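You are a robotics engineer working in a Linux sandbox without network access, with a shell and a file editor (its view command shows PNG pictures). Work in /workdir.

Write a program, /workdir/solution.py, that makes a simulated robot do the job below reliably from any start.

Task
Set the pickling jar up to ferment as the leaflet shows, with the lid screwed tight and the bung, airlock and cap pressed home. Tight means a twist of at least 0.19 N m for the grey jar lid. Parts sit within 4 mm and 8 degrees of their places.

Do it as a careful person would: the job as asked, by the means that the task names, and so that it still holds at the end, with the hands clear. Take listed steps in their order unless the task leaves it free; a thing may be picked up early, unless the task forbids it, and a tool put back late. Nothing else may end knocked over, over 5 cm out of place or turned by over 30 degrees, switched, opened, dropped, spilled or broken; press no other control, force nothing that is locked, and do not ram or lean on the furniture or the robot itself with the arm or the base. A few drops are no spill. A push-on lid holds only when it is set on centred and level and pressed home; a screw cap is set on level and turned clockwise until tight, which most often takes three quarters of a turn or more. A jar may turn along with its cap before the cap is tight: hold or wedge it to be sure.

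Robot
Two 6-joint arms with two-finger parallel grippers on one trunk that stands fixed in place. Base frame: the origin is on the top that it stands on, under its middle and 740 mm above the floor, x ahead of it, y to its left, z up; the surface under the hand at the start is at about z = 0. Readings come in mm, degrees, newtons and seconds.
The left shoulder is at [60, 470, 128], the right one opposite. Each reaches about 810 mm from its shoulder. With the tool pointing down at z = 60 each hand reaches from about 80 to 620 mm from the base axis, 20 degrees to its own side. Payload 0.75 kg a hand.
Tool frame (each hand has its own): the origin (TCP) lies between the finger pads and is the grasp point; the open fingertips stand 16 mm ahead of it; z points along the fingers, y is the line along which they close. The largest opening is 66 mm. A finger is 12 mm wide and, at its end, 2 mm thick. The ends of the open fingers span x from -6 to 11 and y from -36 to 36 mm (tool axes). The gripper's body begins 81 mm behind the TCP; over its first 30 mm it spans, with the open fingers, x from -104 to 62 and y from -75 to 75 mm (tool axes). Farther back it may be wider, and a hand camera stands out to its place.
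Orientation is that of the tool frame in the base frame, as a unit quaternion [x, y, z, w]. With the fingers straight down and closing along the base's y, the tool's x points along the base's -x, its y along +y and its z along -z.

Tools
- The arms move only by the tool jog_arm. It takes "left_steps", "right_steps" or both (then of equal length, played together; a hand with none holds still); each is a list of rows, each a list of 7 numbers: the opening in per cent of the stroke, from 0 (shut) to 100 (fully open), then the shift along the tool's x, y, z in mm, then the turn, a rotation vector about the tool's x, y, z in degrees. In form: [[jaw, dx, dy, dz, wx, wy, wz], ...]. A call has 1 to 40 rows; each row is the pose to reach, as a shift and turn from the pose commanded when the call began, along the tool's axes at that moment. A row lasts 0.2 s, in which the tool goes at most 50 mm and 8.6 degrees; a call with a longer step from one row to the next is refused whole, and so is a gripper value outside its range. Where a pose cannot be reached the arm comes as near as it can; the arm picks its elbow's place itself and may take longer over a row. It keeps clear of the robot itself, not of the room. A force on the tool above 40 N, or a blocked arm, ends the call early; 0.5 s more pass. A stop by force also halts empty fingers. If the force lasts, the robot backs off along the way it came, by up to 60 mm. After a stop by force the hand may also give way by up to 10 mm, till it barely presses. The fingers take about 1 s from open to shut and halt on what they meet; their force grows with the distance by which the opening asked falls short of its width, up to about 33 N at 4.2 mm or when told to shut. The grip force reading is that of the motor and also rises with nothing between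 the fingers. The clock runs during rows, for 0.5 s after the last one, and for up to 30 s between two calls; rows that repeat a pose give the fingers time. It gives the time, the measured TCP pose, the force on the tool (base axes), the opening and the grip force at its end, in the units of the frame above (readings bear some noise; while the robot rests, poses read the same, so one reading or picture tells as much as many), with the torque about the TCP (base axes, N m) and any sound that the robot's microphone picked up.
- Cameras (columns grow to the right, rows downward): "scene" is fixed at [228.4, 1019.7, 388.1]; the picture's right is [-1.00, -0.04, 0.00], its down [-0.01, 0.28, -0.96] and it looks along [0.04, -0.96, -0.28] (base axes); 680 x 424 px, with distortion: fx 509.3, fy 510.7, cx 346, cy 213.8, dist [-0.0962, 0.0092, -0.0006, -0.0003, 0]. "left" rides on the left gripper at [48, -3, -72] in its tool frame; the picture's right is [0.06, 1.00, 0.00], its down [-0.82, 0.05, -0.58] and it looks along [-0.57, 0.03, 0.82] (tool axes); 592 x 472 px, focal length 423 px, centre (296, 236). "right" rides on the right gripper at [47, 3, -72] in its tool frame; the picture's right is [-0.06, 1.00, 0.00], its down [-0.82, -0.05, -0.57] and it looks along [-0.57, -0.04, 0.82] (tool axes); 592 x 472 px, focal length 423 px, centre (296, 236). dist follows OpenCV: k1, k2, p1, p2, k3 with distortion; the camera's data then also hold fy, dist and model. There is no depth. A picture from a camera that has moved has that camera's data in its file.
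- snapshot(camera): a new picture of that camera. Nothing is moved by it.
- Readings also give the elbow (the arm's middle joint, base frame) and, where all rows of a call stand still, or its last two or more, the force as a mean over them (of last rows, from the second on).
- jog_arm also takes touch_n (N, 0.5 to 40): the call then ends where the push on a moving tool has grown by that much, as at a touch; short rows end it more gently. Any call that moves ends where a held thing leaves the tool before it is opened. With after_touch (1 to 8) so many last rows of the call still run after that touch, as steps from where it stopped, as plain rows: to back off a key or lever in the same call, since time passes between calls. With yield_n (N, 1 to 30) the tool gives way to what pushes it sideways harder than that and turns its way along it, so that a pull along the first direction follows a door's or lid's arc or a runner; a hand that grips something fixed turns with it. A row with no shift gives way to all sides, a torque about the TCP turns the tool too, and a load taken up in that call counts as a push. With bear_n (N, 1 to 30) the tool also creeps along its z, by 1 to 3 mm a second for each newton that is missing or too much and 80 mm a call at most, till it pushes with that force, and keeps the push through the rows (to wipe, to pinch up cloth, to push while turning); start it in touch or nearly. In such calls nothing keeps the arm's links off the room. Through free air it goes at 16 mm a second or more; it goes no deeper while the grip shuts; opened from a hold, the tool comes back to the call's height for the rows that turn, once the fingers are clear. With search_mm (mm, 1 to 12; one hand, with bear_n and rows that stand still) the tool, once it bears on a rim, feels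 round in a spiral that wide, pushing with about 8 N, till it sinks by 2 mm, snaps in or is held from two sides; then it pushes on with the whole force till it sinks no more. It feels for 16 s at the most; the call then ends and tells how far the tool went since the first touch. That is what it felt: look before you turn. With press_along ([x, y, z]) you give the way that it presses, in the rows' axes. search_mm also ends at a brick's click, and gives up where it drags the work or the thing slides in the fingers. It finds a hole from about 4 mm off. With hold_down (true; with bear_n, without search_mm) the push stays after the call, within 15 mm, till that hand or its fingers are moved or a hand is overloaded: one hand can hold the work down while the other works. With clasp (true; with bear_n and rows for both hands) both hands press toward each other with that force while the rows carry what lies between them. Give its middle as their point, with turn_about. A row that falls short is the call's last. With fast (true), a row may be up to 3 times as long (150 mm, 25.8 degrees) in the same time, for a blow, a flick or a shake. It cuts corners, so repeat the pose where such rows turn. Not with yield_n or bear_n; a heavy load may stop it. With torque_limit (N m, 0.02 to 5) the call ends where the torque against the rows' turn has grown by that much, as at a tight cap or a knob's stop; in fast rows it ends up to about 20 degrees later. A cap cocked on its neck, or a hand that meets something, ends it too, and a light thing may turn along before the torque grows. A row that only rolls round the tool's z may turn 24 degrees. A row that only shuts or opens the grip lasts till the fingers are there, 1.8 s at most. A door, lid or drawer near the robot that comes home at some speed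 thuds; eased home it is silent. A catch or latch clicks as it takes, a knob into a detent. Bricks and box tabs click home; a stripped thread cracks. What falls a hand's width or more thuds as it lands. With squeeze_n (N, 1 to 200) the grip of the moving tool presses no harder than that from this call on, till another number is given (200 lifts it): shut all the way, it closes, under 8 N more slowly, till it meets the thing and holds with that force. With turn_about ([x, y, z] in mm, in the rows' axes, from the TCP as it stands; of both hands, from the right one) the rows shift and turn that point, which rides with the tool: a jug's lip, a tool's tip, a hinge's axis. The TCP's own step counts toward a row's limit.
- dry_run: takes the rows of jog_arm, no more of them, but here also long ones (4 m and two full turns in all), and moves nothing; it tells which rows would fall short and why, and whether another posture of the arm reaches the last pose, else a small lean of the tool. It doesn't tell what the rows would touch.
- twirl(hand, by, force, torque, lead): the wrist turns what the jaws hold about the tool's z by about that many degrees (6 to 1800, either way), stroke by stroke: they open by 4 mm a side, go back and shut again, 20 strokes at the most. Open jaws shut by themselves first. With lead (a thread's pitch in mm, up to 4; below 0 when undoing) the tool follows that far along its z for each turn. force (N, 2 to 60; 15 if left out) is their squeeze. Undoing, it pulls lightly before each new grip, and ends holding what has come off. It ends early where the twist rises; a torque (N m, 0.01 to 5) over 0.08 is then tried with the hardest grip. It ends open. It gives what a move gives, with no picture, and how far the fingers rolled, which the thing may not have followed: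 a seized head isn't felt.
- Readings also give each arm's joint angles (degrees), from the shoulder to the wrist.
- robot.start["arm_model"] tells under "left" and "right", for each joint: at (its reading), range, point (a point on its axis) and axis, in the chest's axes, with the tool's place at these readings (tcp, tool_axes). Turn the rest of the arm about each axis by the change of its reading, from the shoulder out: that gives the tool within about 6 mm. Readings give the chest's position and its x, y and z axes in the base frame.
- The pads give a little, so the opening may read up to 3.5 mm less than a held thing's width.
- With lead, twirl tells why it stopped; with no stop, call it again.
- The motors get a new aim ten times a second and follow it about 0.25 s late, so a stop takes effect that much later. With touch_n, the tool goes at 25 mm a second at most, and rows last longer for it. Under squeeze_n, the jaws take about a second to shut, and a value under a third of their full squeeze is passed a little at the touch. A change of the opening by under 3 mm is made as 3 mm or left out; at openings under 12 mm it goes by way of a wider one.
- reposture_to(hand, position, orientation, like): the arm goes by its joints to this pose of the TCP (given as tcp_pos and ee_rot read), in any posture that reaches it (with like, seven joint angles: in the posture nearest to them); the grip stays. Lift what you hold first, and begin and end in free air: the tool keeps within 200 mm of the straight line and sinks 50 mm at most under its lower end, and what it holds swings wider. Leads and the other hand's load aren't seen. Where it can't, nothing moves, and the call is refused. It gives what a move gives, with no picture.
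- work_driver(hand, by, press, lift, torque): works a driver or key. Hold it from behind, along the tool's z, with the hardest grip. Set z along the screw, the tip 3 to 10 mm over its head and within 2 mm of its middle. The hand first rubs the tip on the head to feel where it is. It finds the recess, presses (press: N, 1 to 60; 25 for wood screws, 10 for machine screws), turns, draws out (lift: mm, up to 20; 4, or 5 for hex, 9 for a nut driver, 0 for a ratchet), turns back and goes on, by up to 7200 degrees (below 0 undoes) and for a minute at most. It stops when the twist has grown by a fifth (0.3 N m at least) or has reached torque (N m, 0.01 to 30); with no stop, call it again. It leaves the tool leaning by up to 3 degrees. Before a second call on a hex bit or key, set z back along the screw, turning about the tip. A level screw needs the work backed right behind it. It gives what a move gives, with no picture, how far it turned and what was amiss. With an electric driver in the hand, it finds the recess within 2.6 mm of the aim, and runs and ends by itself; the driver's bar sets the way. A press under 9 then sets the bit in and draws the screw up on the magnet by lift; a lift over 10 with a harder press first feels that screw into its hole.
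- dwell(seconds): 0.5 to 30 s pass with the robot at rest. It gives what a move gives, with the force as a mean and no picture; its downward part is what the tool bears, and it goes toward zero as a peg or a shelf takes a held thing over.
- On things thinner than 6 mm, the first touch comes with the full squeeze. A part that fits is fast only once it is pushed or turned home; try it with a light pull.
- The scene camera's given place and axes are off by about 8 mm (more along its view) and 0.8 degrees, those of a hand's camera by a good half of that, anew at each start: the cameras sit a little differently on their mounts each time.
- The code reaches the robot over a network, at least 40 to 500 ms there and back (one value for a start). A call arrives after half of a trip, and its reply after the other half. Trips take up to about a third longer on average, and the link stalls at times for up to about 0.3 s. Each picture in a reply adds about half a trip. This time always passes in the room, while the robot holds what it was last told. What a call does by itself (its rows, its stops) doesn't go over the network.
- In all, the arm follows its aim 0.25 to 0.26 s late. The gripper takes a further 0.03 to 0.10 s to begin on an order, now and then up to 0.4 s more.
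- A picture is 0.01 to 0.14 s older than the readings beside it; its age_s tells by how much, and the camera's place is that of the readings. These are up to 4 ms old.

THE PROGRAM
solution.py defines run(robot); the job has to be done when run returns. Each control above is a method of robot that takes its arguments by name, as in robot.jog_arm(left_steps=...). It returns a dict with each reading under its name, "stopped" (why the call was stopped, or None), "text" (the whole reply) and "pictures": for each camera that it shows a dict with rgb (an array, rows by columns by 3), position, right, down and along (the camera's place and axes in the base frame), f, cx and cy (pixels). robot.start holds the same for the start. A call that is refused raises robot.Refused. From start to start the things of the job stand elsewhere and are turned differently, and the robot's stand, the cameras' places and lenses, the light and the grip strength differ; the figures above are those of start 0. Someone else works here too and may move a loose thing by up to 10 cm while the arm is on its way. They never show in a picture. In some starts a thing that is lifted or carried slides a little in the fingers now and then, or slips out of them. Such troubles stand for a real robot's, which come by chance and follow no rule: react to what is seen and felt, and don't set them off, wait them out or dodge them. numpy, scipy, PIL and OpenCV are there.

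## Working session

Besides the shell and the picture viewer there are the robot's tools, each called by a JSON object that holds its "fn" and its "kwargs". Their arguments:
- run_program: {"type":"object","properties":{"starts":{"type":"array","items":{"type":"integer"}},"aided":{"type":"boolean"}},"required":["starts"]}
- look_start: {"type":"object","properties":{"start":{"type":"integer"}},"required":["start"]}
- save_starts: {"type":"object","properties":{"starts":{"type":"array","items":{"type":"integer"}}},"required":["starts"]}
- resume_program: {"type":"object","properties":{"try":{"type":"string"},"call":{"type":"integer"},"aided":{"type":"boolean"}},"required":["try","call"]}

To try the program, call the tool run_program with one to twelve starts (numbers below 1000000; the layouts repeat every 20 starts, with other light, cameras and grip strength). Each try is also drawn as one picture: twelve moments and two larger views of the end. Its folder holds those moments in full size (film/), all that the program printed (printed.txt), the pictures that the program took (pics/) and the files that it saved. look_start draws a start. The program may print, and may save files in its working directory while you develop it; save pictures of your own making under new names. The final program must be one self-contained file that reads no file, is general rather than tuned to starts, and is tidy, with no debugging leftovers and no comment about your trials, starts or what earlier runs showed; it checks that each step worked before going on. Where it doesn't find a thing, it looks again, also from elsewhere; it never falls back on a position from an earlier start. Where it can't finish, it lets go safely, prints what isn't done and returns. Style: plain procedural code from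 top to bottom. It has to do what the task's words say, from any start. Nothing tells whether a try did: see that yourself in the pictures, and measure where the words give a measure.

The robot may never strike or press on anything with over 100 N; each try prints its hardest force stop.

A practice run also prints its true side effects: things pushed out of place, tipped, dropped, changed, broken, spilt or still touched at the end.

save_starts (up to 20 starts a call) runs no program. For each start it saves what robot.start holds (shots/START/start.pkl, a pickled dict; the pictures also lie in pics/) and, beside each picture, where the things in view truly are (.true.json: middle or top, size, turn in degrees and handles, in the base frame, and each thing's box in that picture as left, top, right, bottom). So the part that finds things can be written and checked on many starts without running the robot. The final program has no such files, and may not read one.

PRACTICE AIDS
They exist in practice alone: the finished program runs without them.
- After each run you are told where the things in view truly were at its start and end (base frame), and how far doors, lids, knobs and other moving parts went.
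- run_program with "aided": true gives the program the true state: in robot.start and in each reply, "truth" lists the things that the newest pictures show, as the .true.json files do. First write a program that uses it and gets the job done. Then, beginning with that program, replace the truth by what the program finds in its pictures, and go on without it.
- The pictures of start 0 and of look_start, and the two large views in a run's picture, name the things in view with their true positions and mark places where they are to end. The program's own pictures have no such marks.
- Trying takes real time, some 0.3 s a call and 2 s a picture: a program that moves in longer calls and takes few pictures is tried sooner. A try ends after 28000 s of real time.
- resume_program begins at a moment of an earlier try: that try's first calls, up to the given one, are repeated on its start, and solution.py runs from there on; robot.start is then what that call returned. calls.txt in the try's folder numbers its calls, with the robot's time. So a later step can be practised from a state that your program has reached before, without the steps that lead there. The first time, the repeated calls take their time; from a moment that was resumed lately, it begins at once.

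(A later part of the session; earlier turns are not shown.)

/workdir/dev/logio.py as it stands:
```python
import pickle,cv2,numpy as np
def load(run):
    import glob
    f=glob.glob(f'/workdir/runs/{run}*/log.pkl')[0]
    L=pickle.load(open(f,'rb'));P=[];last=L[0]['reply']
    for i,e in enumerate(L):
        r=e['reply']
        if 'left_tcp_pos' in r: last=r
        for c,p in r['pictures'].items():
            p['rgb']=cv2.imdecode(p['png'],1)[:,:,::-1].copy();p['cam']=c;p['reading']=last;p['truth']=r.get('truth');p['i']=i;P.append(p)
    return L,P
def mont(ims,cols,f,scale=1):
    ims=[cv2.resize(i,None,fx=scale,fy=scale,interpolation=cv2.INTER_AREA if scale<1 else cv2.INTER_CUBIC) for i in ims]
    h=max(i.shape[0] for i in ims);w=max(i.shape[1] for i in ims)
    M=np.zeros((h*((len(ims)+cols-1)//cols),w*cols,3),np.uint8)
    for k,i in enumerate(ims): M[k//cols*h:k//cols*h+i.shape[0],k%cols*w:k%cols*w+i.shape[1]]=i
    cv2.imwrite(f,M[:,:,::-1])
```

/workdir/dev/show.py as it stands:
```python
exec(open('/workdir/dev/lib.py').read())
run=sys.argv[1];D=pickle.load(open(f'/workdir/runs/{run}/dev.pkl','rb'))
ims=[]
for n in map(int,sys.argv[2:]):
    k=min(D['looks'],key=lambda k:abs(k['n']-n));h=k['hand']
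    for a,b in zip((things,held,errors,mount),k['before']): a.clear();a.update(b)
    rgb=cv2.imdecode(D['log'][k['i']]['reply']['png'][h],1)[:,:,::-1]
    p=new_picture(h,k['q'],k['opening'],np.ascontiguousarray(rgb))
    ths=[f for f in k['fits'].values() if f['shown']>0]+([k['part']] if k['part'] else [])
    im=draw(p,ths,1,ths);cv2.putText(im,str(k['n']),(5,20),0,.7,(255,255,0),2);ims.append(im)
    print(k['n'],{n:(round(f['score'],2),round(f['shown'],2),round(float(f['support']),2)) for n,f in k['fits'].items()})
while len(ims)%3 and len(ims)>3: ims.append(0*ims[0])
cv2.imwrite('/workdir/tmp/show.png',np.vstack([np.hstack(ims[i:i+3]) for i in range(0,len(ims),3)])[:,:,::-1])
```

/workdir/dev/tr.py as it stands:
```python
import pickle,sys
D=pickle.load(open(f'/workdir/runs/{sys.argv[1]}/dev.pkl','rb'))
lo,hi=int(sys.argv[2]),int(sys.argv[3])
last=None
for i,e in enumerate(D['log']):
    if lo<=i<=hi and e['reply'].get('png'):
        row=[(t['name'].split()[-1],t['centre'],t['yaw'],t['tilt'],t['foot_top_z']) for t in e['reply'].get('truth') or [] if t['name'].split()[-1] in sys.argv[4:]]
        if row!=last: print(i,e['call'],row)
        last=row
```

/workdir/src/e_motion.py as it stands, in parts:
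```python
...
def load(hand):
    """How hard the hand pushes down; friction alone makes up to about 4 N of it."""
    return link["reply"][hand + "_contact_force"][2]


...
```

View /workdir/tmp/show.png

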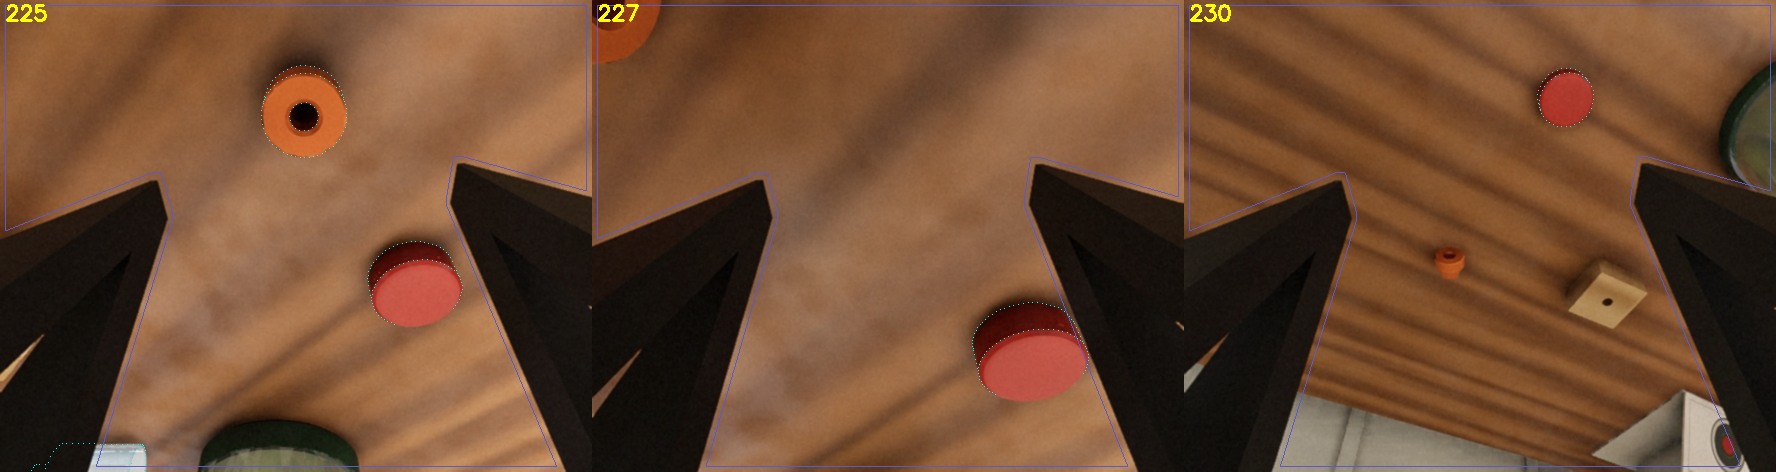

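```bash
cd /workdir; cat runs/013_start42/printed.txt | head -20; grep -v "turn \|lower\|bear" runs/013_start42/notes.txt | cut -c1-240 | sed -n '55,150p'; python3 dev/tr.py 013_start42 0 900 jar | cut -c1-150
```

```text
bung: the bung is not where it was
bung: the jar is not in sight
airlock: there is no clear way
float: the float does not sit in its place
float: the float is nowhere to be seen
float: the float is nowhere to be seen
float: the float is nowhere to be seen
float: the float is nowhere to be seen
float: the float is nowhere to be seen
float: the float is nowhere to be seen
float: the float is nowhere to be seen
float: the jar was not where it had been
float: the float is nowhere to be seen
Stopped, as the float could not be fitted.
Not done: float, cap
4133s real, cpu 78
[185 329]    look l jar:0.94/1.0[ 0.8 -0.7  0.1] collar:0.71/1.0[-0.3  0.  -0. ]
[190 337] gripped collar 56.4 [ 0.3  1.  11.9] [-0.1 -0.  -1. ]
[193 342]    look l lid:0.84/0.5[-0.5  0.8 -0.2] part 0.73 [ 0.7 -0.  11.7] [-5.6 -0.1] mine [ -1.8   2.1 193.9] true [  0.   1. 194.] tilt 0
[195 345]    look l lid:0.94/0.5[ 0.  -0.5  0.5] part 0.78 [ 0.7 -0.1 11.7] [-6.2 -1.3] mine [ -0.8   0.6 166.8] true [  1.   0. 167.] tilt 1
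[199 349]    after trim base [ 0.3  0.2 26.8] tilt [ 0.8 -1.3] F [-0.7, 2.7, -4.1] Mz -0.01 open 56.4
[201 354]    down base [-0.2  0.3  0.9] tilt [ 0.1 -0. ] F [6.4, -10.2, 9.9] Mz -0.02 open 56.4
[205 359]    look l lid:0.85/0.7[ 0.2 -0.6 -0.4] collar:0.58/0.4[0.2 1.2 2.1]
[205 359] placed collar mine [ -0.8   1.6 138.2] true [([0.0, 0.0, 138.0], 0, 98.0)] jar [309.0, 4.0, 63.0] 104.0
[205 359] plan bung right 20.5 10.0 45.0 60.0 0.75 None
[208 367]    look r bung:0.97/1.0[ 0.6 -1.3  0.9]
[210 370]    look r 
[210 370] TROUBLE the bung is not where it was
[213 375]    look r jar:1.00/0.5[-0.8  0.6  3.8]
[213 375] found bung [ 302.4 -107.6   14.8] [ 0.9 -0.4 -0. ]
[213 375] plan bung right 20.5 45.0 0.0 30.0 9.43 None
[215 379]    look r lid:0.85/0.9[ 1.8 -1.   1.4] collar:0.87/0.6[ 2.  -0.7  0.5]
[217 383]    look r lid:0.85/0.8[0.4 0.3 0.1] collar:0.93/0.6[-0.4 -0.1  0.5]
[218 383]    look l jar:0.94/1.0[ 0.3 -9.3 -4.4]
[220 390]    look r bung:1.00/1.0[ 0.7  0.6 -0.7]
[222 392]    look r bung:1.00/1.0[ 0.2  0.4 -0.7]
[225 398] gripped bung 23.5 [ 6.2  1.8 15.7] [-0.7 -0.  -0.7]
[228 406]    look r lid:0.90/0.4[0.6 0.3 0.7] part 0.80 [ 7.5  0.5 13.6] [-42.9  -0.9] mine [ -5.3  -1.5 192.1] true [ -3.  -1. 191.] tilt 1
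[230 409]    look r lid:0.87/0.4[-0.   0.1  0.2] collar:0.60/0.1[ 1.9  0.8 -2.2] part 0.96 [ 8.4  0.3 12. ] [-43.    0.2] mine [ -3.8  -0.5 179.9] true [  1.   1. 179.] tilt 3
[234 414]    after trim base [ 0.9 -1.2 13.9] tilt [0.2 0.4] F [-0.5, 2.2, 1.8] Mz 0.11 open 27.2
[235 416]    down base [ 0.4  1.  11.5] tilt [-0.6 -0.3] F [-0.8, 0.6, 9.4] Mz -0.13 open 27.2
[237 417]    look r lid:0.88/0.4[ 0.3 -0.1 -0.2] collar:0.67/0.2[-0.4 -0.4 -0.3] part 0.82 [ 8.3  0.6 11. ] [-41.6   0.1] mine [ -2.9   0.6 179.1] true [  2.   2. 178.] tilt 2
[239 419]    look r lid:0.88/0.4[ 0.4  0.1 -0.4] collar:0.64/0.1[ 0.7  0.2 -1.7] part 0.93 [ 8.5  0.2 11.8] [-43.    0.3] mine [ -0.2  -0.4 178.2] true [  4.   2. 178.] tilt 1
[243 424]    after trim base [ 0.6 -0.5 13.5] tilt [0.9 0.6] F [1.1, 4.4, 1.0] Mz -0.11 open 27.2
[244 426]    down base [ 0.5  0.8 11.7] tilt [-0.4 -0.3] F [-0.2, 1.7, 7.7] Mz -0.13 open 27.2
[246 428]    look r lid:0.91/0.4[-0.1 -0.  -0.1] collar:0.66/0.1[ 0.4  0.1 -1.8] part 0.94 [ 8.5  0.6 11.8] [-43.    0.3] mine [ -1.1   2.3 179.5] true [  4.   4. 179.] tilt 3
[248 429]    look r lid:0.41/0.4[-1.4 -0.5  0.5] collar:0.73/0.1[ 1.4  0.8 -0.1] part 0.93 [ 8.6  0.8 11.7] [-43.    0.1] mine [  1.4   1.8 178. ] true [  6.   3. 176.] tilt 3
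[248 429] TROUBLE the jar is not in sight
[251 437]    look r  part 0.93 [9.6 0.7 7.5] [-39.8  -0. ]
[255 445] plan bung right 20.5 10.0 0.0 45.0 0.96 None
[258 453]    look r lid:0.82/0.9[ 0.6 -1.  -0.1] collar:0.80/0.7[ 0.7 -1.8  1.2]
[260 458]    look r lid:0.67/0.9[ 1.  -0.  -0.7] collar:0.86/0.7[-0.2 -0.1  0.4]
[261 458]    look l jar:0.91/1.0[ 0.3 -7.6 -3.4]
[263 463]    look r bung:0.99/1.0[ 2.4 -0.9  0.2]
[265 466]    look r bung:0.96/1.0[0.5 0.3 0.5]
[267 471] gripped bung 25.2 [-1.   0.7 16.4] [-0.2 -0.  -1. ]
[270 477]    look r lid:0.88/0.6[0.1 0.2 0.9] collar:0.62/0.5[-0.7 -0.2  1.4] part 0.58 [-3.6  0.2 20.7] [-7.4 -1. ] mine [  3.1   5.2 195. ] true [  1.   2. 197.] tilt 0
[272 480]    look r lid:0.83/0.4[0.1 0.2 0.8] collar:0.82/0.6[-0.3 -0.1  2.1] part 0.95 [-1.2  0.6 17. ] [-8.6  0. ] mine [ -2.8  -2.1 179.1] true [ -2.  -3. 178.] tilt 3
[274 483]    after trim base [ 0.3  0.5 17.2] tilt [0.2 0.5] F [0.0, -0.3, 1.2] Mz -0.02 open 28.6
[276 486]    down base [0.5 0.2 1. ] tilt [-0.1  0. ] F [4.2, 9.9, 9.4] Mz -0.01 open 28.6
[279 491] press left -75.0 10.0
[282 500]    look l lid:0.77/0.4[-0.8  0.9  0.4] collar:0.73/0.3[-0.9  0.8  2. ] bung:0.97/1.0[-0.6  1.1  1.7]
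[290 510]    >> jog_arm snap None
[294 517]    look l lid:0.84/0.4[-0.4  0.1  0.7] collar:0.70/0.3[-0.5  0.2  2.2] bung:0.97/1.0[-0.6  0.1  2. ]
[294 517] placed bung mine [ -1.    0.3 160.2] true [([0.0, 0.0, 161.0], 0, 80.0)] jar [309.0, 4.0, 63.0] 104.0
[294 517] plan airlock left 52 -95.0 165.0 -180.0 9.4 (array([260., 320.,  18.]), array([-0., -1.,  0.]))
[296 526]    look l airloc:0.82/1.0[-1.1 -0.   2.5]
[296 526]    turned 1.24 1.4 0.78854215 0.82294697
[298 528]    look l airloc:0.84/1.0[-0.6  0.   1.9]
[298 528]    turned 1.18 1.35 0.7521782 0.8440411
[303 535] gripped airlock 34.0 [-12.8   1.7   6.9] [ 1.  -0.   0.1]
[304 537] TROUBLE there is no clear way
[307 542]    look l  part 0.86 [-12.3  -0.2   5.3] [57.1 -0.5] mine [196.2 116.   62.6] true [198. 113.  62.] tilt 91
[310 548]    >> jog_arm None stopped in row 3 (left hand): the force on the tool changed by as much as was asked; the commanded pose now li
[314 555] plan airlock left 52 -70.0 -180.0 -165.0 2.53 None
[316 559]    look l collar:0.72/0.6[0.1 0.4 1.4] bung:0.95/1.0[0.3 0.8 1.4]
[318 564]    look l collar:0.64/0.6[ 0.2 -0.7  2. ] bung:0.94/1.0[ 0.4 -0.4  1.9]
[319 564]    look r jar:0.97/1.0[ 0.5 13.1 -6.9]
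[322 572]    look l airloc:0.88/1.0[1.  2.4 1. ]
[322 572]    turned 1.4 1.52 0.8205247 0.8771797
[324 575]    look l airloc:0.89/1.0[-0.6  0.8  1. ]
[324 575]    turned 1.41 1.5 0.83355165 0.89082694
[330 583] gripped airlock 34.7 [-10.3  -1.7  14.1] [ 0.9 -0.  -0.3]
[333 592]    look l collar:0.73/0.6[-1.3  1.3  1. ] bung:0.97/0.7[-1.4  1.4  1.6] part 1.00 [-9.7 -0.2 13. ] [53.7  0. ] mine [ -3.3   0.9 233.7] true [ -1.  -1. 235.] tilt 1
[335 595]    look l lid:0.79/0.5[-0.2  0.2 -0.6] collar:0.73/0.6[-0.8  0.1  1.5] bung:0.95/0.6[-0.8  0.2  1. ] part 0.98 [-9.6 -0.  13.5] [53.7  0. ] mine [ -1.1  -0.8 216.2] true [  0.  -2. 218.] tilt 1
[336 595]    look r jar:0.94/1.0[-0.5 11.9 -6.1]
[336 595]    watched [-0.9 -0.9  0.9]
[337 597]    after trim base [-0.5  0.2 19.4] tilt [ 0.4 -0.1] F [0.8, 0.7, 1.3] Mz -0.15 open 34.7
[341 603]    down base [ 0.2 -0.1 -1.3] tilt [-0.4 -0. ] F [0.1, -3.2, 5.5] Mz 0.16 open 34.7
[344 608] press left -90.0 15.0
[346 614]    look l airloc:0.98/0.5[-0.8  0.4 -1.4]
[355 625]    >> jog_arm snap None
[359 632]    look l airloc:1.00/0.8[-0.1 -0.8 -1.6]
[359 632] placed airlock mine [ -1.1   0.3 191.8] true [([0.0, 0.0, 192.0], 0, -172.0)] jar [309.0, 4.0, 63.0] 104.0
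[359 632] plan float left 30 20.0 -45.0 -60.0 1.45 None
[361 636]    look l jar:1.00/0.7[ 0.9  1.1 -0.6] float:0.95/1.0[-0.2  0.1 -0.2] lid:0.72/0.2[-1.4  1.   0.3]
[363 639]    look l jar:1.00/0.3[ 0.5  0.8 -0.8] float:0.92/1.0[-0.4 -0.2 -0.5]
[369 647] gripped float 20.4 [ 4.4 -0.4 21.6] [-0.3  0.  -0.9]
[372 652]    look l airloc:0.92/0.3[-0.3 -0.4 -0.5] part 0.95 [ 3.8  0.2 21.8] [-18.4  -0.2] mine [  1.   -5.2 262.2] true [  3.  -4. 262.] tilt 1
[374 655]    look l airloc:0.97/0.5[ 0.  -0.1 -0.4] part 0.97 [ 3.7  0.1 22. ] [-18.4  -0.5] mine [ -0.7  -1.2 238.4] true [  1.   0. 238.] tilt 2
[378 659]    after trim base [-0.2 -0.1 20.8] tilt [ 0.6 -1. ] F [-0.5, 0.7, -2.7] Mz 0.06 open 20.4
[380 664]    down base [ 1.5 -1.4 -5. ] tilt [ 0.1 -0.4] F [6.4, -12.1, 6.0] Mz -0.02 open 20.4
[384 673]    look l airloc:0.44/0.5[ 0.6  0.2 -0.4] float:0.14/0.7[ 0.8 -1.1  0.1]
[386 676]    look l bung:0.17/0.2[-2.4 -1.9 -0.5] airloc:0.22/0.6[-1.2  1.4  0.2] float:0.19/0.6[-2.7  1.6  1.7]
[388 680]    look l airloc:0.13/1.0[0.2 0.7 0.6] float:0.15/1.0[-0.9  8.6  9.7]
[388 680] TROUBLE the float does not sit in its place
[390 683]    look l airloc:0.18/0.9[-3.6  7.3  4.6]
[393 692]    look r bung:0.31/0.5[-1.5 -1.8  0.6] airloc:0.23/0.9[ 3.3  2.4 -2.2]
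[396 700]    look l bung:0.19/0.4[ 3.4 -1.3  0.9] airloc:0.20/0.9[2.6 3.7 3.7]
[398 703]    look l 
[400 707]    look l bung:0.07/0.5[ 1.9  1.2 -1.3] airloc:0.14/0.7[0.8 1.3 1.4]
[402 710]    look l 
0 start [('jar', [309.0, 3.0, 63.0], 105.0, 0, [0.0, 126.0])]
118 snapshot [('jar', [309.0, 4.0, 63.0], 104.0, 0, [0.0, 126.0])]
384 snapshot [('jar', [309.0, 5.0, 103.0], 105.0, 1, [39.0, 167.0])]
386 snapshot [('jar', [260.0, 23.0, 65.0], 133.0, 2, [-1.0, 132.0])]
388 snapshot [('jar', [259.0, 26.0, 63.0], 134.0, 0, [0.0, 126.0])]
```

```bash
cd /workdir; grep -n "lower" runs/013_start42/notes.txt | tail -12 | cut -c1-200; echo; cat runs/013_start46/printed.txt | head -20; cat runs/013_start46/notes.txt | cut -c1-220 | sed -n '1,140p'; python3 dev/tr.py 013_start46 0 900 jar | cut -c1-150
```

```text
156:[276 486]     lower 151 miss [ 0.4  0.2 -1. ] F 9.4 None
160:[289 510]     lower 0 miss [-0.1  0.7  0.5] F 9.2 None
173:[308 546]     lower 3 miss [-0.7  1.  -2. ] F 5.3 None
174:[309 548]     lower 0 miss [-0.7  0.9  0.9] F 3.6 None
176:[311 551]     lower -2 miss [0.6 0.  2.6] F 6.9 stopped in row 3 (left hand): the force on the tool changed by as much as was asked; the commanded pose now lies on the row's line, as far along as 
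191:[338 599]     lower 168 miss [ 0.3 -0.1 -2.2] F 1.8 None
192:[339 600]     lower 158 miss [-0.3  0.4  0.6] F 2.7 None
193:[340 602]     lower 155.5 miss [-0.2 -0.2 -0.5] F 1.0 None
194:[341 603]     lower 153.5 miss [-0.2 -0.1  1.1] F 5.5 None
198:[354 625]     lower 0 miss [ 0.5 -1.3 -0.5] F 8.4 None
210:[379 662]     lower 225 miss [ 1.3 -1.9 -9.4] F 5.7 None
211:[380 664]     lower 208 miss [ 1.5 -1.7 -4.9] F 6.0 None

first weight: the jar is not in sight
lid: the lid does not sit in its place
lid: the lid is nowhere to be seen
lid: no hand can take the lid to its place
lid: no hand can take the lid to its place
lid: the lid is nowhere to be seen
lid: no hand can take the lid to its place
lid: the lid is nowhere to be seen
lid: the lid is nowhere to be seen
lid: the lid is nowhere to be seen
lid: the lid is nowhere to be seen
Stopped, as the lid could not be fitted.
Not done: lid, collar, bung, airlock, float, cap
3175s real, cpu 80
[23 49] plan plate left 20 0.0 -120.0 -135.0 6.56 (array([140., 120.,  18.]), array([0., 0., 1.]))
[25 53]    look l plate:0.92/0.8[-0.9  2.1 -0. ]
[27 55]    look l plate:0.94/0.8[-0.7  0.2 -0.2]
[29 58] gripped plate 11.5 [-0.3  0.8 12.1] [ 0.  0. -1.]
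[32 61]    look l  part 0.95 [-0.7  0.1 12.3] [0.5 0. ]
[33 64]     lower 3 miss [-0.8 -0.2 -0.3] F 3.9 None
[34 65]     lower 0 miss [-0.7  0.4  0.2] F 5.8 None
[35 67]     lower -2 miss [-0.  -0.3  1.9] F 16.8 None
[38 71] plan plate right 20 30.0 105.0 30.0 3.02 None
[41 78]    look r jar:1.00/1.0[-0.4 -1.9  1.1]
[43 82]    look r jar:1.00/1.0[-1.4  0.8  1. ]
[44 82]    look l jar:1.00/1.0[ 5.1 -7.6 -2.3]
[46 87]    look r plate:0.92/1.0[ 1.1 -0.9  2.9]
[48 89]    look r plate:0.95/0.8[ 0.4 -2.7  2.4]
[53 94] gripped plate 11.5 [ 1.2  0.5 11.3] [-0.5  0.  -0.9]
[56 101]    look r  part 0.78 [2.  0.2 8.5] [-27.2  -0.1] mine [ -2.6  -0.9 177.5] true [ -3.   1. 180.] tilt 1
[58 103]    look r  part 0.88 [1.6 0.  8.5] [-28.2  -0.4] mine [  0.7   0.2 149.2] true [  0.   1. 151.] tilt 1
[59 103]    look l jar:1.00/1.0[  6.3 -10.8  -4.4]
[59 103]    watched [ 0.7 -3.5 -2.1]
[63 107]    after trim base [ 0.1  0.3 41.1] tilt [0.7 0.6] F [-3.6, -1.8, -2.4] Mz -0.02 open 11.5
[64 108]     lower 122 miss [ 0.8  0.1 -8.9] F 3.1 None
[65 111]     lower 90 miss [ 0.9 -0.2 -1.3] F 2.5 None
[66 112]     lower 87.5 miss [ 0.2 -0.3 -1.9] F 2.9 None
[67 113]     lower 85.5 miss [-0.  -0.3  0.1] F 3.1 None
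[67 113]    down base [-0.1 -0.3 -2.4] tilt [0.1 0.1] F [6.4, 3.4, 3.1] Mz -0.06 open 11.5
[70 117]    look r plate:0.94/0.2[ 0.2  0.3 -2.6]
[73 120]    look r plate:0.80/1.0[ 0.2 -1.1 -1. ]
[73 120] placed plate mine [ -0.2  -1.8 105.9] true [([0.0, 1.0, 106.0], 0, 115.0)] jar [584.0, -114.0, 63.0] -121.0
[73 120] plan first weight left 10 0.0 -105.0 -150.0 12.7 (array([140. , 120. ,   7.5]), array([0., 0., 1.]))
[76 128]    look l first :0.99/1.0[0.  0.5 0.2]
[78 130]    look l first :0.98/1.0[ 0.3 -0.1  0.4]
[83 136] gripped first weight 46.0 [-0.3  0.3 12.1] [ 0. -0. -1.]
[86 141]    look l  part 0.98 [-0.4 -0.3 11.7] [ 1.  -0.4]
[87 144]     lower 3 miss [-1.   1.4 -1.8] F 11.1 None
[90 148] plan first weight right 10 25.0 90.0 45.0 9.19 None
[93 158]    look r first :0.99/1.0[ 1.2 -2.3  3.6]
[95 159]    look r first :0.97/1.0[-0.3 -2.1  3. ]
[97 163] gripped first weight 46.0 [ 3.2 -0.3 12. ] [-0.4  0.  -0.9]
[100 170]    look r plate:0.87/0.4[ 1.   2.7 -2.4] part 0.82 [ 2.5 -0.1  9.1] [-26.6  -0.8] mine [ -2.6  -3.8 163.8] true [ -4.  -2. 165.] tilt 0
[102 172]    look r plate:0.57/0.2[ 0.2  0.1 -0.2] part 0.77 [ 2.3 -0.2  9.3] [-26.6  -0.1] mine [  0.8   0.6 115.8] true [  0.   3. 117.] tilt 1
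[102 172] TROUBLE the jar is not in sight
[105 177]    look r second:0.98/0.7[ 0.8 -1.5 -0. ] part 0.82 [ 2.5 -0.2  8.9] [-26.5  -1. ]
[106 181]     lower 3 miss [-0.2 -0.8 -0.6] F 2.2 None
[107 182]     lower 0 miss [0.  0.4 0.9] F 1.2 None
[108 183]     lower -2 miss [0.7 1.7 3.2] F 5.9 None
[111 187] plan first weight right 10 30.0 30.0 15.0 7.12 None
[113 192]    look r jar:0.96/1.0[ 0.1 -1.3  1.2] plate:0.69/1.0[-0.1  0.7 -2.2]
[115 196]    look r jar:0.23/1.0[-1.6  0.5  8.9] plate:0.69/1.0[ 0.6 -1.  -1.7]
[116 196]    look l jar:1.00/1.0[ 3.1 -4.2 -1.8]
[118 199]    look r first :0.98/1.0[-0.9 -0.6  0.4]
[120 200]    look r second:1.00/0.2[ 0.8  1.4 -1.1] first :0.98/1.0[-0.5 -0.6  0. ]
[126 207] gripped first weight 46.0 [ 0.6 -0.2 10.9] [-0.5  0.  -0.9]
[129 211]    look r plate:0.89/0.5[-0.8 -0.5 -0.9] part 0.93 [ 0.6 -0.1 11.4] [-28.2   0.4] mine [ -0.1   0.5 148.2] true [  0.   2. 150.] tilt 1
[131 213]    look r plate:0.73/0.3[ 1.5  0.3 -0.7] part 0.94 [ 0.5  0.2 11.5] [-28.2   0.4] mine [ -1.5  -1.1 127. ] true [ -2.   0. 128.] tilt 1
[135 216]    after trim base [-0.2  0.1 21.7] tilt [0.7 0.4] F [-0.6, -1.2, -0.6] Mz 0.01 open 46.0
[136 218]     lower 120 miss [-0.6 -0.9 -6.7] F 1.5 None
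[137 220]     lower 104 miss [ 0.6 -0.   3.4] F 8.7 None
[137 220]    down base [0.7 0.  3.4] tilt [-0.2 -0.1] F [8.3, 6.2, 8.7] Mz -0.02 open 46.0
[141 229]    look r plate:0.76/0.3[ 0.4  0.  -0.9] first :0.92/0.2[ 1.8  0.4 -2.2]
[143 232]    look r jar:1.00/0.3[-0.8 -0.6 -1.6] plate:0.82/0.7[-0.2 -1.8  0.4] first :0.71/0.9[ 2.3  0.9 -1.6]
[143 232] placed first weight mine [ 0.9 -0.9 99.2] true [([1.0, 1.0, 100.0], 0, 109.0)] jar [584.0, -114.0, 63.0] -121.0
[143 232] plan second weight right 10 35.0 60.0 45.0 9.91 None
[145 236]    look r second:0.94/0.9[-0.2 -1.3  0.8]
[147 238]    look r second:0.97/1.0[-0.1 -0.5  0.6]
[149 242] gripped second weight 45.8 [ 2.1 -2.7 11.3] [-0.6  0.  -0.8]
[152 247]    look r plate:0.71/0.2[ 0.2 -0.4  0. ] first :0.72/0.4[ 1.2  0.8 -2.3] part 0.95 [ 1.3  0.9 11.7] [-31.8   0.1] mine [ -0.3  -0.3 139.1] true [  0.   1. 140.] tilt 1
[154 248]    look r plate:0.82/0.2[ 1.   0.6 -0.8] first :0.67/0.5[ 1.5  1.2 -2.4] part 0.94 [ 1.3  1.  11.7] [-31.8  -0.3] mine [ -1.2  -0.4 130.4] true [ -1.   0. 132.] tilt 1
[158 252]    after trim base [ 0.4  0.  20.6] tilt [0.6 0.3] F [-7.5, -4.0, -3.5] Mz 0.01 open 45.8
[159 253]     lower 120 miss [-0.1 -0.1 -3.8] F 1.5 None
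[160 254]     lower 109 miss [-0.3  0.2  0.3] F 2.2 None
[161 256]     lower 106.5 miss [ 0.9 -0.   1.6] F 4.9 None
[162 257]     lower 104.5 miss [1.2 0.3 3.2] F 10.6 None
[162 257]    down base [1.3 0.4 0.7] tilt [-0.4 -0.5] F [8.4, 1.9, 10.6] Mz 0.03 open 45.8
[166 266]    look r second:0.87/0.2[-0.1 -0.3 -0.4]
[168 267]    look r plate:0.72/0.6[-0.3 -0.7  0. ] first :0.89/0.6[-0.6  0.4  1. ] second:0.83/1.0[ 0.5 -0.1 -1.1]
[168 267] placed second weight mine [ -0.5  -1.5 114.3] true [([1.0, 1.0, 115.0], 0, -8.0), ([1.0, 1.0, 100.0], 0, 109.0)] jar [584.0, -114.0, 63.0] -121.0
[168 267] plan lid right 37 30.0 -165.0 30.0 3.89 None
[170 269]    look r jar:0.96/1.0[-0.3 -1.3  1. ] first :0.93/0.8[-0.   0.3  0.2] second:0.80/0.9[ 0.8  0.2 -1.2]
[172 274]    look r jar:1.00/1.0[-1.2  0.   0.6] first :0.89/0.8[-1.2  1.1  0.5] second:0.76/0.6[ 1.3  0.9 -1.4]
[173 274]    look l jar:0.96/1.0[ 2.8 -5.1 -1.2]
[176 282]    look r lid:0.97/0.7[ 0.9 -0.7  0.9]
[178 284]    look r lid:0.93/0.7[0.8 0.2 1.2]
[180 287] gripped lid 42.8 [ 6.3 -0.2 15.3] [-0.5 -0.  -0.9]
[184 297]    look r  part 0.83 [ 6.2  0.3 14.6] [-28.1   0.1] mine [ -2.3  -0.9 185.2] true [ -2.   0. 186.] tilt 1
[186 298]    look r  part 0.87 [ 6.3  0.3 14.6] [-28.1   0. ] mine [  0.7   0.5 155.9] true [  1.   1. 158.] tilt 0
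[187 298]    look l jar:0.96/1.0[ 3.1 -4.7 -0.9]
[187 298]    watched [0.5 0.4 0.3]
[191 302]    after trim base [-0.3 -0.5 14. ] tilt [0.5 0.3] F [-8.2, -4.8, -3.3] Mz 0.03 open 42.8
[192 304]     lower 122 miss [ 0.1  0.4 -2.4] F 2.4 None
[193 305]     lower 118 miss [ 0.2 -0.4 -3.7] F 8.0 None
[193 305]    down base [ 0.  -0.4 -1.7] tilt [0.3 0.1] F [9.3, 6.7, 8.0] Mz -0.11 open 42.8
[196 309] screw right 35.0 80.0 -8.0
[198 313]    look r lid:0.34/0.5[ 0.2  0.7 -0.3]
[200 315]    look r lid:0.29/0.9[-0.  -0.1 -0.3]
[202 318]    look r lid:0.79/1.0[ 0.2 -0.4 -1.4]
[207 329]     turn 16 twist -0.01 sunk 0.04 [17.3, 11.0, 16.0] 
[208 330]     turn 32 twist 0.11 sunk -0.79 [18.2, 8.9, 16.1] 
[209 332]     turn 48 twist 0.22 sunk -1.09 [14.6, 5.1, 15.3] 
[210 333]     turn 53 twist 0.24 sunk -1.14 [4.2, -1.9, 16.6] 
[211 334]     turn 58 twist 0.22 sunk -0.82 [4.5, -2.8, 17.6] 
[212 335]     turn 63 twist 0.32 sunk -1.21 [4.7, -3.3, 18.4] 
[213 336]     turn 68 twist 0.33 sunk -1.41 [7.3, -3.0, 20.8] 
[214 337]     turn 73 twist 0.31 sunk -1.37 [4.3, -6.0, 21.0] 
[215 338]     turn 78 twist 0.3 sunk -1.13 [4.5, -5.4, 20.8] 
[216 339]     turn 83 twist 0.3 sunk -1.52 [1.7, -5.9, 21.0] 
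[217 340]     turn 88 twist 0.22 sunk -1.72 [2.1, -7.2, 20.3] 
[227 353]     turn 93 twist -0.09 sunk 0.19 [9.7, 13.0, 23.2] 
[228 355]     turn 109 twist 0.01 sunk -1.73 [0.8, 5.4, 17.1] 
[229 356]     turn 125 twist 0.1 sunk -2.46 [-0.4, 3.2, 17.3] 
[230 357]     turn 141 twist 0.2 sunk -3.1 [-6.2, -1.1, 18.8] 
[231 358]     turn 146 twist 0.23 sunk -3.37 [0.9, 1.6, 12.4] 
[232 359]     turn 151 twist 0.21 sunk -3.52 [1.0, 0.6, 14.9] 
[233 360]     turn 156 twist 0.2 sunk -3.99 [1.1, -0.1, 14.4] 
[234 361]     turn 161 twist 0.29 sunk -4.18 [1.2, -0.9, 14.8] 
[235 362]     turn 166 twist 0.19 sunk -4.43 [1.7, -3.3, 15.6] 
[236 363]     turn 171 twist 0.17 sunk -4.53 [-0.7, -4.1, 14.3] 
[237 364]     turn 176 twist 0.19 sunk -4.94 [-2.8, -7.3, 14.3] 
[247 378]     turn 181 twist -0.1 sunk -2.3 [14.3, 15.3, 21.9] 
[248 379]     turn 197 twist 0.09 sunk -3.34 [9.6, 9.8, 14.4] 
[249 381]     turn 213 twist 0.15 sunk -4.28 [10.4, 9.1, 16.3] 
[250 382]     turn 218 twist 0.16 sunk -4.85 [10.3, 8.6, 17.0] 
[251 383]     turn 223 twist 0.19 sunk -4.9 [7.1, 5.9, 22.8] 
[252 384]     turn 228 twist 0.25 sunk -5.01 [6.7, 4.5, 13.7] 
[253 385]     turn 233 twist 0.19 sunk -5.15 [2.7, 0.8, 12.9] 
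[254 386]     turn 238 twist 0.21 sunk -4.91 [1.3, -0.5, 13.7] 
[255 387]     turn 243 twist 0.19 sunk -5.39 [2.5, -1.2, 14.0] 
[256 388]     turn 248 twist 0.22 sunk -5.83 [3.5, -0.1, 13.9] 
[257 389]     turn 253 twist 0.34 sunk -6.16 [2.5, -3.1, 14.5] 
[258 390]     turn 258 twist 0.34 sunk -6.25 [2.4, -5.5, 19.0] 
[259 391]     turn 263 twist 0.36 sunk -5.54 [1.5, -5.5, 17.9] 
[260 392]     turn 264.0 twist 0.38 sunk -5.57 [3.0, -2.8, 19.6] 
[264 396]    look r lid:0.30/0.8[-0.2  0.   0.5]
[266 400]    look r lid:0.33/0.9[-0.4 -0.9  0.4]
[268 404]    look r lid:0.28/1.0[-1.  -0.   1.1]
[268 404] TROUBLE the lid does not sit in its place
[270 407]    look r jar:1.00/1.0[-10.4   8.1   3.7]
[272 410]    look r jar:0.87/1.0[-9.5  8.9  0.4]
[275 417]    look l jar:1.00/1.0[-10.   10.9   4.2]
[277 422]    look l 
[279 425]    look l 
0 start [('jar', [584.0, -114.0, 63.0], -121.0, 0, [0.0, 126.0])]
264 snapshot [('jar', [576.0, -104.0, 63.0], -108.0, 0, [0.0, 126.0])]
```

```bash
cd /workdir; cat runs/013_start47/printed.txt | head -8; grep -v "turn [0-9]" runs/013_start47/notes.txt | cut -c1-200 | awk '/plan airlock/{f=1} f' | head -70; python3 dev/tr.py 013_start47 0 900 airlock | cut -c1-150 | head -30; python3 dev/show.py 013_start46 198 202 266
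```

```text
airlock: the airlock lies the other way round
airlock: the airlock lies the other way round
airlock: the airlock has not snapped in
airlock: the airlock does not sit in its place
airlock: no hand can take the airlock to its place
airlock: the airlock is nowhere to be seen
airlock: no hand can take the airlock to its place
airlock: no hand can take the airlock to its place
[254 363] plan airlock left 52 -80.0 165.0 45.0 5.53 None
[258 379]    look l collar:0.89/0.6[ 0.4 -0.2  1.8] bung:1.00/1.0[0.  0.1 2.2]
[260 384]    look l collar:0.79/0.6[-1.6 -0.9  1.6] bung:0.95/1.0[-1.5 -0.5  0.4]
[261 384]    look r jar:0.92/1.0[-0.8  6.2 -2.7]
[263 388]    look l airloc:0.85/1.0[ 1.1 -0.4 -0.6]
[263 388]    turned 1.51 1.42 0.8989708 0.8492057
[263 388] TROUBLE the airlock lies the other way round
[265 391]    look l 
[265 391] found airlock [515.9  38.6  18. ] [-0.6  0.8  0. ]
[265 391] plan airlock left 52 -80.0 165.0 45.0 8.45 None
[267 402]    look l collar:0.86/0.6[ 0.1 -0.1  1.9] bung:1.00/1.0[0.1 0.1 2.1]
[269 407]    look l collar:0.78/0.7[-0.9  0.1  1.4] bung:0.92/1.0[-0.8  0.5  0.8]
[270 407]    look r jar:0.89/1.0[-0.5  6.9 -3. ]
[272 411]    look l airloc:0.84/1.0[ 0.7 -0.7 -0.6]
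[272 411]    turned 1.46 1.39 0.89197385 0.84159464
[272 411] TROUBLE the airlock lies the other way round
[274 414]    look l 
[274 414] found airlock [515.5  38.4  18. ] [-0.6  0.8  0. ]
[274 414] plan airlock left 33 -60.0 165.0 45.0 9.33 None
[276 425]    look l collar:0.83/0.6[-0.1 -0.2  1.9] bung:1.00/1.0[-0.1 -0.1  2. ]
[278 430]    look l collar:0.76/0.7[-1.  -0.   1.3] bung:0.94/1.0[-1.   0.4  1.1]
[279 430]    look r jar:0.92/1.0[-0.3  5.9 -2.8]
[281 434]    look l airloc:0.99/0.7[0.5 1.3 0.9]
[281 434]    turned 1.27 1.31 0.9893574 0.9899798
[283 436]    look l airloc:0.99/0.8[ 0.3 -0.2 -0.5]
[283 436]    turned 1.48 1.57 0.9872612 0.9863946
[289 442] gripped airlock 34.3 [2.2 6.9 5.7] [ 0.9 -0.  -0.5]
[292 451]    look l lid:0.77/0.4[-0.   0.7 -0.2] collar:0.86/0.5[0.3 0.5 1.6] bung:0.93/0.5[0.6 1.  2.3] part 0.83 [2.  0.2 4.3] [49.5 -3.3] mine [  0.2   2.2 238.3] true [  2.   1. 257.] tilt 177
[294 453]    look l lid:0.84/0.3[ 0.  -0.1 -1.6] collar:0.89/0.4[0.3 0.  1.3] bung:0.89/0.4[0.4 0.4 1.2] part 0.95 [2.  0.2 4.5] [49.4 -3.4] mine [ -0.8  -0.3 212.8] true [  0.   0. 232.] tilt 179
[295 453]    look r jar:0.94/1.0[ 0.   5.2 -2.4]
[295 453]    watched [ 0.2 -0.5  0.4]
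[295 453]    after trim base [-0.3  0.5 19.8] tilt [ 0.3 -0.5] F [2.5, -2.9, 2.2] Mz -0.16 open 34.3
[296 454]     lower 168 miss [-0.3  0.9 -1.4] F 2.3 None
[297 456]     lower 158 miss [-1.3  1.   2.4] F 2.1 None
[298 457]     lower 155.5 miss [-0.2  1.5  0.1] F 1.6 None
[299 458]     lower 153.5 miss [-0.3  1.  -0.1] F 6.4 None
[299 458]    down base [-0.4  0.8 -2.6] tilt [0.2 0.3] F [-0.2, 2.7, 6.4] Mz -0.13 open 34.3
[302 462] press right 75.0 5.0
[305 472]    look r airloc:0.58/1.0[-0.  -0.5  2.7]
[312 478]    >> jog_arm None stopped in row 6 (right hand): the force on the tool passed its limit at 40 N (the readings are from after the
[313 481]     lower 0 miss [ 1.  -1.7 14. ] F 5.0 stopped in row 6 (right hand): the force on the tool passed its limit at 40 N (the readings are from after the stop); the commanded pose is now the me
[314 482]     bear 13.99 [-1.4, -3.0, 12.3] None 
[315 482]    >> jog_arm None stopped in row 2 (right hand): the force on the tool passed its limit at 40 N (the readings are from after the
[316 484]     bear 9.58 [0.1, -0.9, 6.7] stopped in row 2 (right hand): the force on the tool passed its limit at 40 N (the readings are from after the stop); the commanded pose is now the measured on
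[319 490] TROUBLE the airlock has not snapped in
[319 490] press right 30.0 5.0
[321 492]    look r airloc:0.43/1.0[-0.5 -0.6  0.9]
[323 496]    look r bung:0.66/0.4[ 2.2 -3.5  7.9] airloc:0.43/1.0[ 0.3 -1.1  0.6]
[325 501]    look r bung:0.77/0.5[-7.6 -1.3 13. ] airloc:0.47/1.0[-1.2 -0.4  1.4]
[325 501] TROUBLE the airlock does not sit in its place
[327 504]    look r jar:0.95/1.0[-0.8 -1.2  5.2] collar:0.87/0.7[-1.7 -3.2  3.5] bung:0.49/1.0[-12.8 -20.3  22.7]
[329 509]    look r collar:0.57/0.7[-0.2 -0.8  3.3] bung:0.79/0.9[-0.2  0.8 -2.9]
[332 517]    look l jar:1.00/1.0[-0.7  0.5  4.2] collar:0.89/0.7[-1.3  1.   1.7] bung:0.50/1.0[-18.7  11.7  21.1]
[334 523]    look l 
[336 526]    look l jar:1.00/1.0[-0.8  0.1  2.2]
[338 528]    look l jar:0.97/0.7[-2.3 -3.6 -4.3]
[340 532]    look l 
[342 534]    look l 
[344 538]    look l 
[348 549]    look r jar:1.00/1.0[-0.2 -0.5  1.8]
[350 553]    look r jar:1.00/1.0[-0.2 -1.1  3.1] collar:0.89/0.7[ 0.3 -4.1  4.2] bung:0.61/1.0[-0.4  1.  -1.7]
[350 553] found airlock [142.5 456.4  18. ] [ 0. -1.  0.]
[350 553] TROUBLE no hand can take the airlock to its place
[353 568]    look l 
[355 572]    look l 
[358 579]    look l 
[360 583]    look l 
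[362 586]    look l jar:1.00/1.0[-0.5 -1.6 -1.4]
[364 589]    look l jar:1.00/0.7[-0.5 -0.1  1. ]
[366 592]    look l 
0 start [('airlock', [512.0, 52.0, 18.0], -57.0, 90, [0.0, 36.0])]
292 snapshot [('airlock', [267.0, -39.0, 257.0], 34.0, 177, [219.0, 295.0])]
294 snapshot [('airlock', [265.0, -40.0, 232.0], 34.0, 179, [194.0, 269.0])]
295 snapshot [('airlock', [265.0, -40.0, 231.0], 34.0, 179, [194.0, 269.0])]
305 snapshot [('airlock', [266.0, -38.0, 208.0], 33.0, 176, [169.0, 247.0])]
321 snapshot [('airlock', [265.0, -40.0, 197.0], 32.0, 180, [160.0, 234.0])]
198 {'lid': (0.6, np.float64(0.5), 0.34)}
202 {'jar': (0.14, 0.0, 0.0), 'plate': (0.6, 0.0, 0.0), 'first weight': (0.6, 0.0, 0.0), 'second weight': (0.6, 0.0, 0.0), 'lid': (0.6, np.float64(1.0), 0.79)}
266 {'jar': (0.53, 0.0, 0.0), 'plate': (0.6, np.float64(0.25), 0.47), 'first weight': (0.6, 0.0, 0.0), 'second weight': (0.6, 0.0, 0.0), 'lid': (0.6, np.float64(0.93), 0.33)}
```

View /workdir/tmp/show.png

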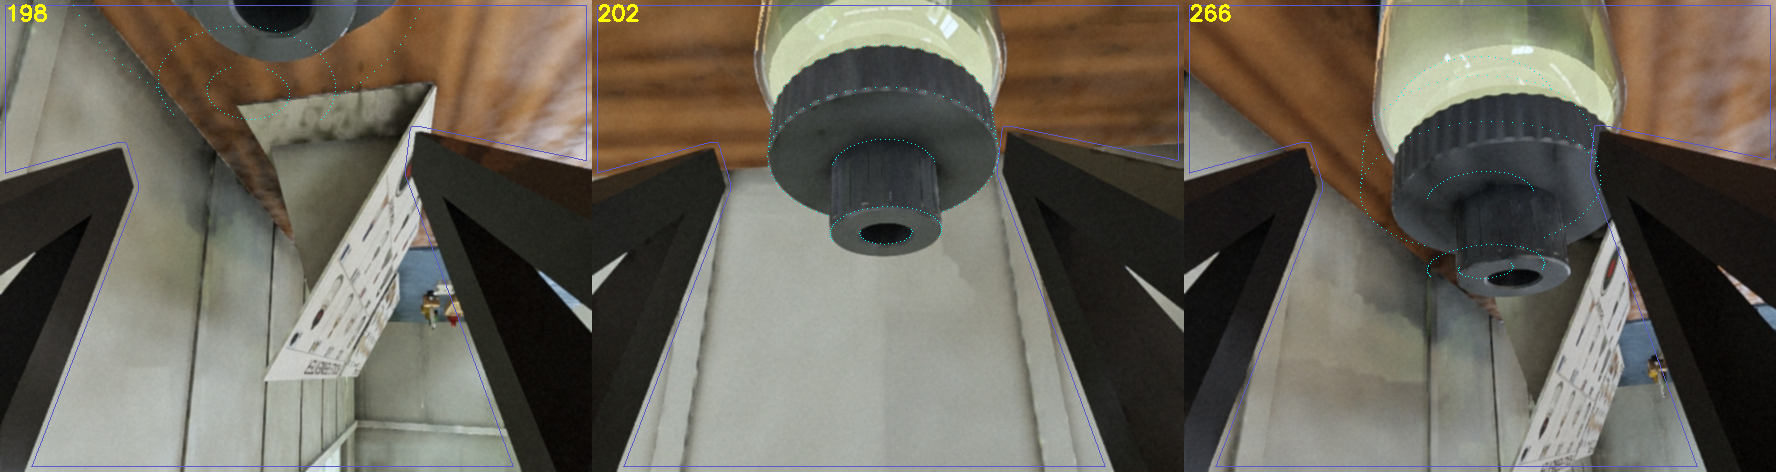

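```bash
cd /workdir; cat > tmp/a.py <<'E'
exec(open('/workdir/dev/lib.py').read())
D=pickle.load(open('runs/013_start46/dev.pkl','rb'))
for k in D['looks']:
    if 168<=k['n']<=275:
        r=D['log'][k['i']-1]['reply']
        print(k['n'],k['hand'],k['q'],r[k['hand']+'_joint angles'], r[k['hand']+'_tcp_pos'])
print(D['errors'])
for i,e in enumerate(D['log']):
    if 196<=i<=218 and e['call']=='jog_arm': r=e['reply'];print(i,r['right_joint angles'],r['right_contact_force'],r['right_ft_torque'],r['right_opening'])
E
python3 tmp/a.py; python3 dev/show.py 013_start47 263 281 283 292 294 305
```

```text
168 right [ 26.92  37.53  45.27  11.69  82.99 -31.56] [26.9, 37.5, 0.0, 45.4, 11.7, 82.9, -31.6] [555.5, -173.3, 177.6]
170 right [ 17.64  30.43  63.88  17.7   78.08 -58.  ] [17.6, 30.5, 0.0, 63.7, 17.7, 78.2, -58.0] [546.7, -252.9, 145.1]
172 right [ 56.6   31.62  66.53 -28.09  75.74  79.98] [56.6, 31.6, 0.0, 66.6, -28.1, 75.7, 80.0] [427.6, -78.2, 133.6]
263 {'airlock': (0.9, np.float64(1.0), 0.85), 'cap': (0.52, np.float64(0.17), 1.0)}
281 {'cap': (1.0, np.float64(0.45), 0.98), 'airlock': (0.95, np.float64(0.66), 0.99)}
283 {'cap': (0.01, 0.0, 0.0), 'airlock': (0.99, np.float64(0.84), 0.99)}
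292 {'jar': (0.1, 0.0, 0.0), 'float': (0.81, np.float64(1.0), 0.88), 'plate': (0.6, 0.0, 0.0), 'first weight': (0.6, 0.0, 0.0), 'second weight': (0.6, 0.0, 0.0), 'lid': (0.6, np.float64(0.42), 0.77), 'collar': (0.6, np.float64(0.48), 0.86), 'bung': (0.6, np.float64(0.52), 0.93)}
294 {'jar': (0.08, 0.0, 0.0), 'float': (0.77, np.float64(1.0), 0.82), 'plate': (0.6, 0.0, 0.0), 'first weight': (0.6, 0.0, 0.0), 'second weight': (0.6, 0.0, 0.0), 'lid': (0.6, np.float64(0.34), 0.84), 'collar': (0.6, np.float64(0.44), 0.89), 'bung': (0.6, np.float64(0.41), 0.89)}
305 {'jar': (0.0, 0.0, 0.0), 'cap': (0.98, np.float64(1.0), 0.98), 'plate': (0.6, 0.0, 0.0), 'first weight': (0.6, 0.0, 0.0), 'second weight': (0.6, 0.0, 0.0), 'lid': (0.6, np.float64(0.24), 0.92), 'collar': (0.6, np.float64(0.23), 0.77), 'bung': (0.6, 0.0, 0.0), 'airlock': (0.6, np.float64(1.0), 0.58)}Traceback (most recent call last):
  File "/workdir/tmp/a.py", line 6, in <module>
    print(k['n'],k['hand'],k['q'],r[k['hand']+'_joint angles'], r[k['hand']+'_tcp_pos'])
                                  ~^^^^^^^^^^^^^^^^^^^^^^^^^^^
KeyError: 'left_joint angles'
```

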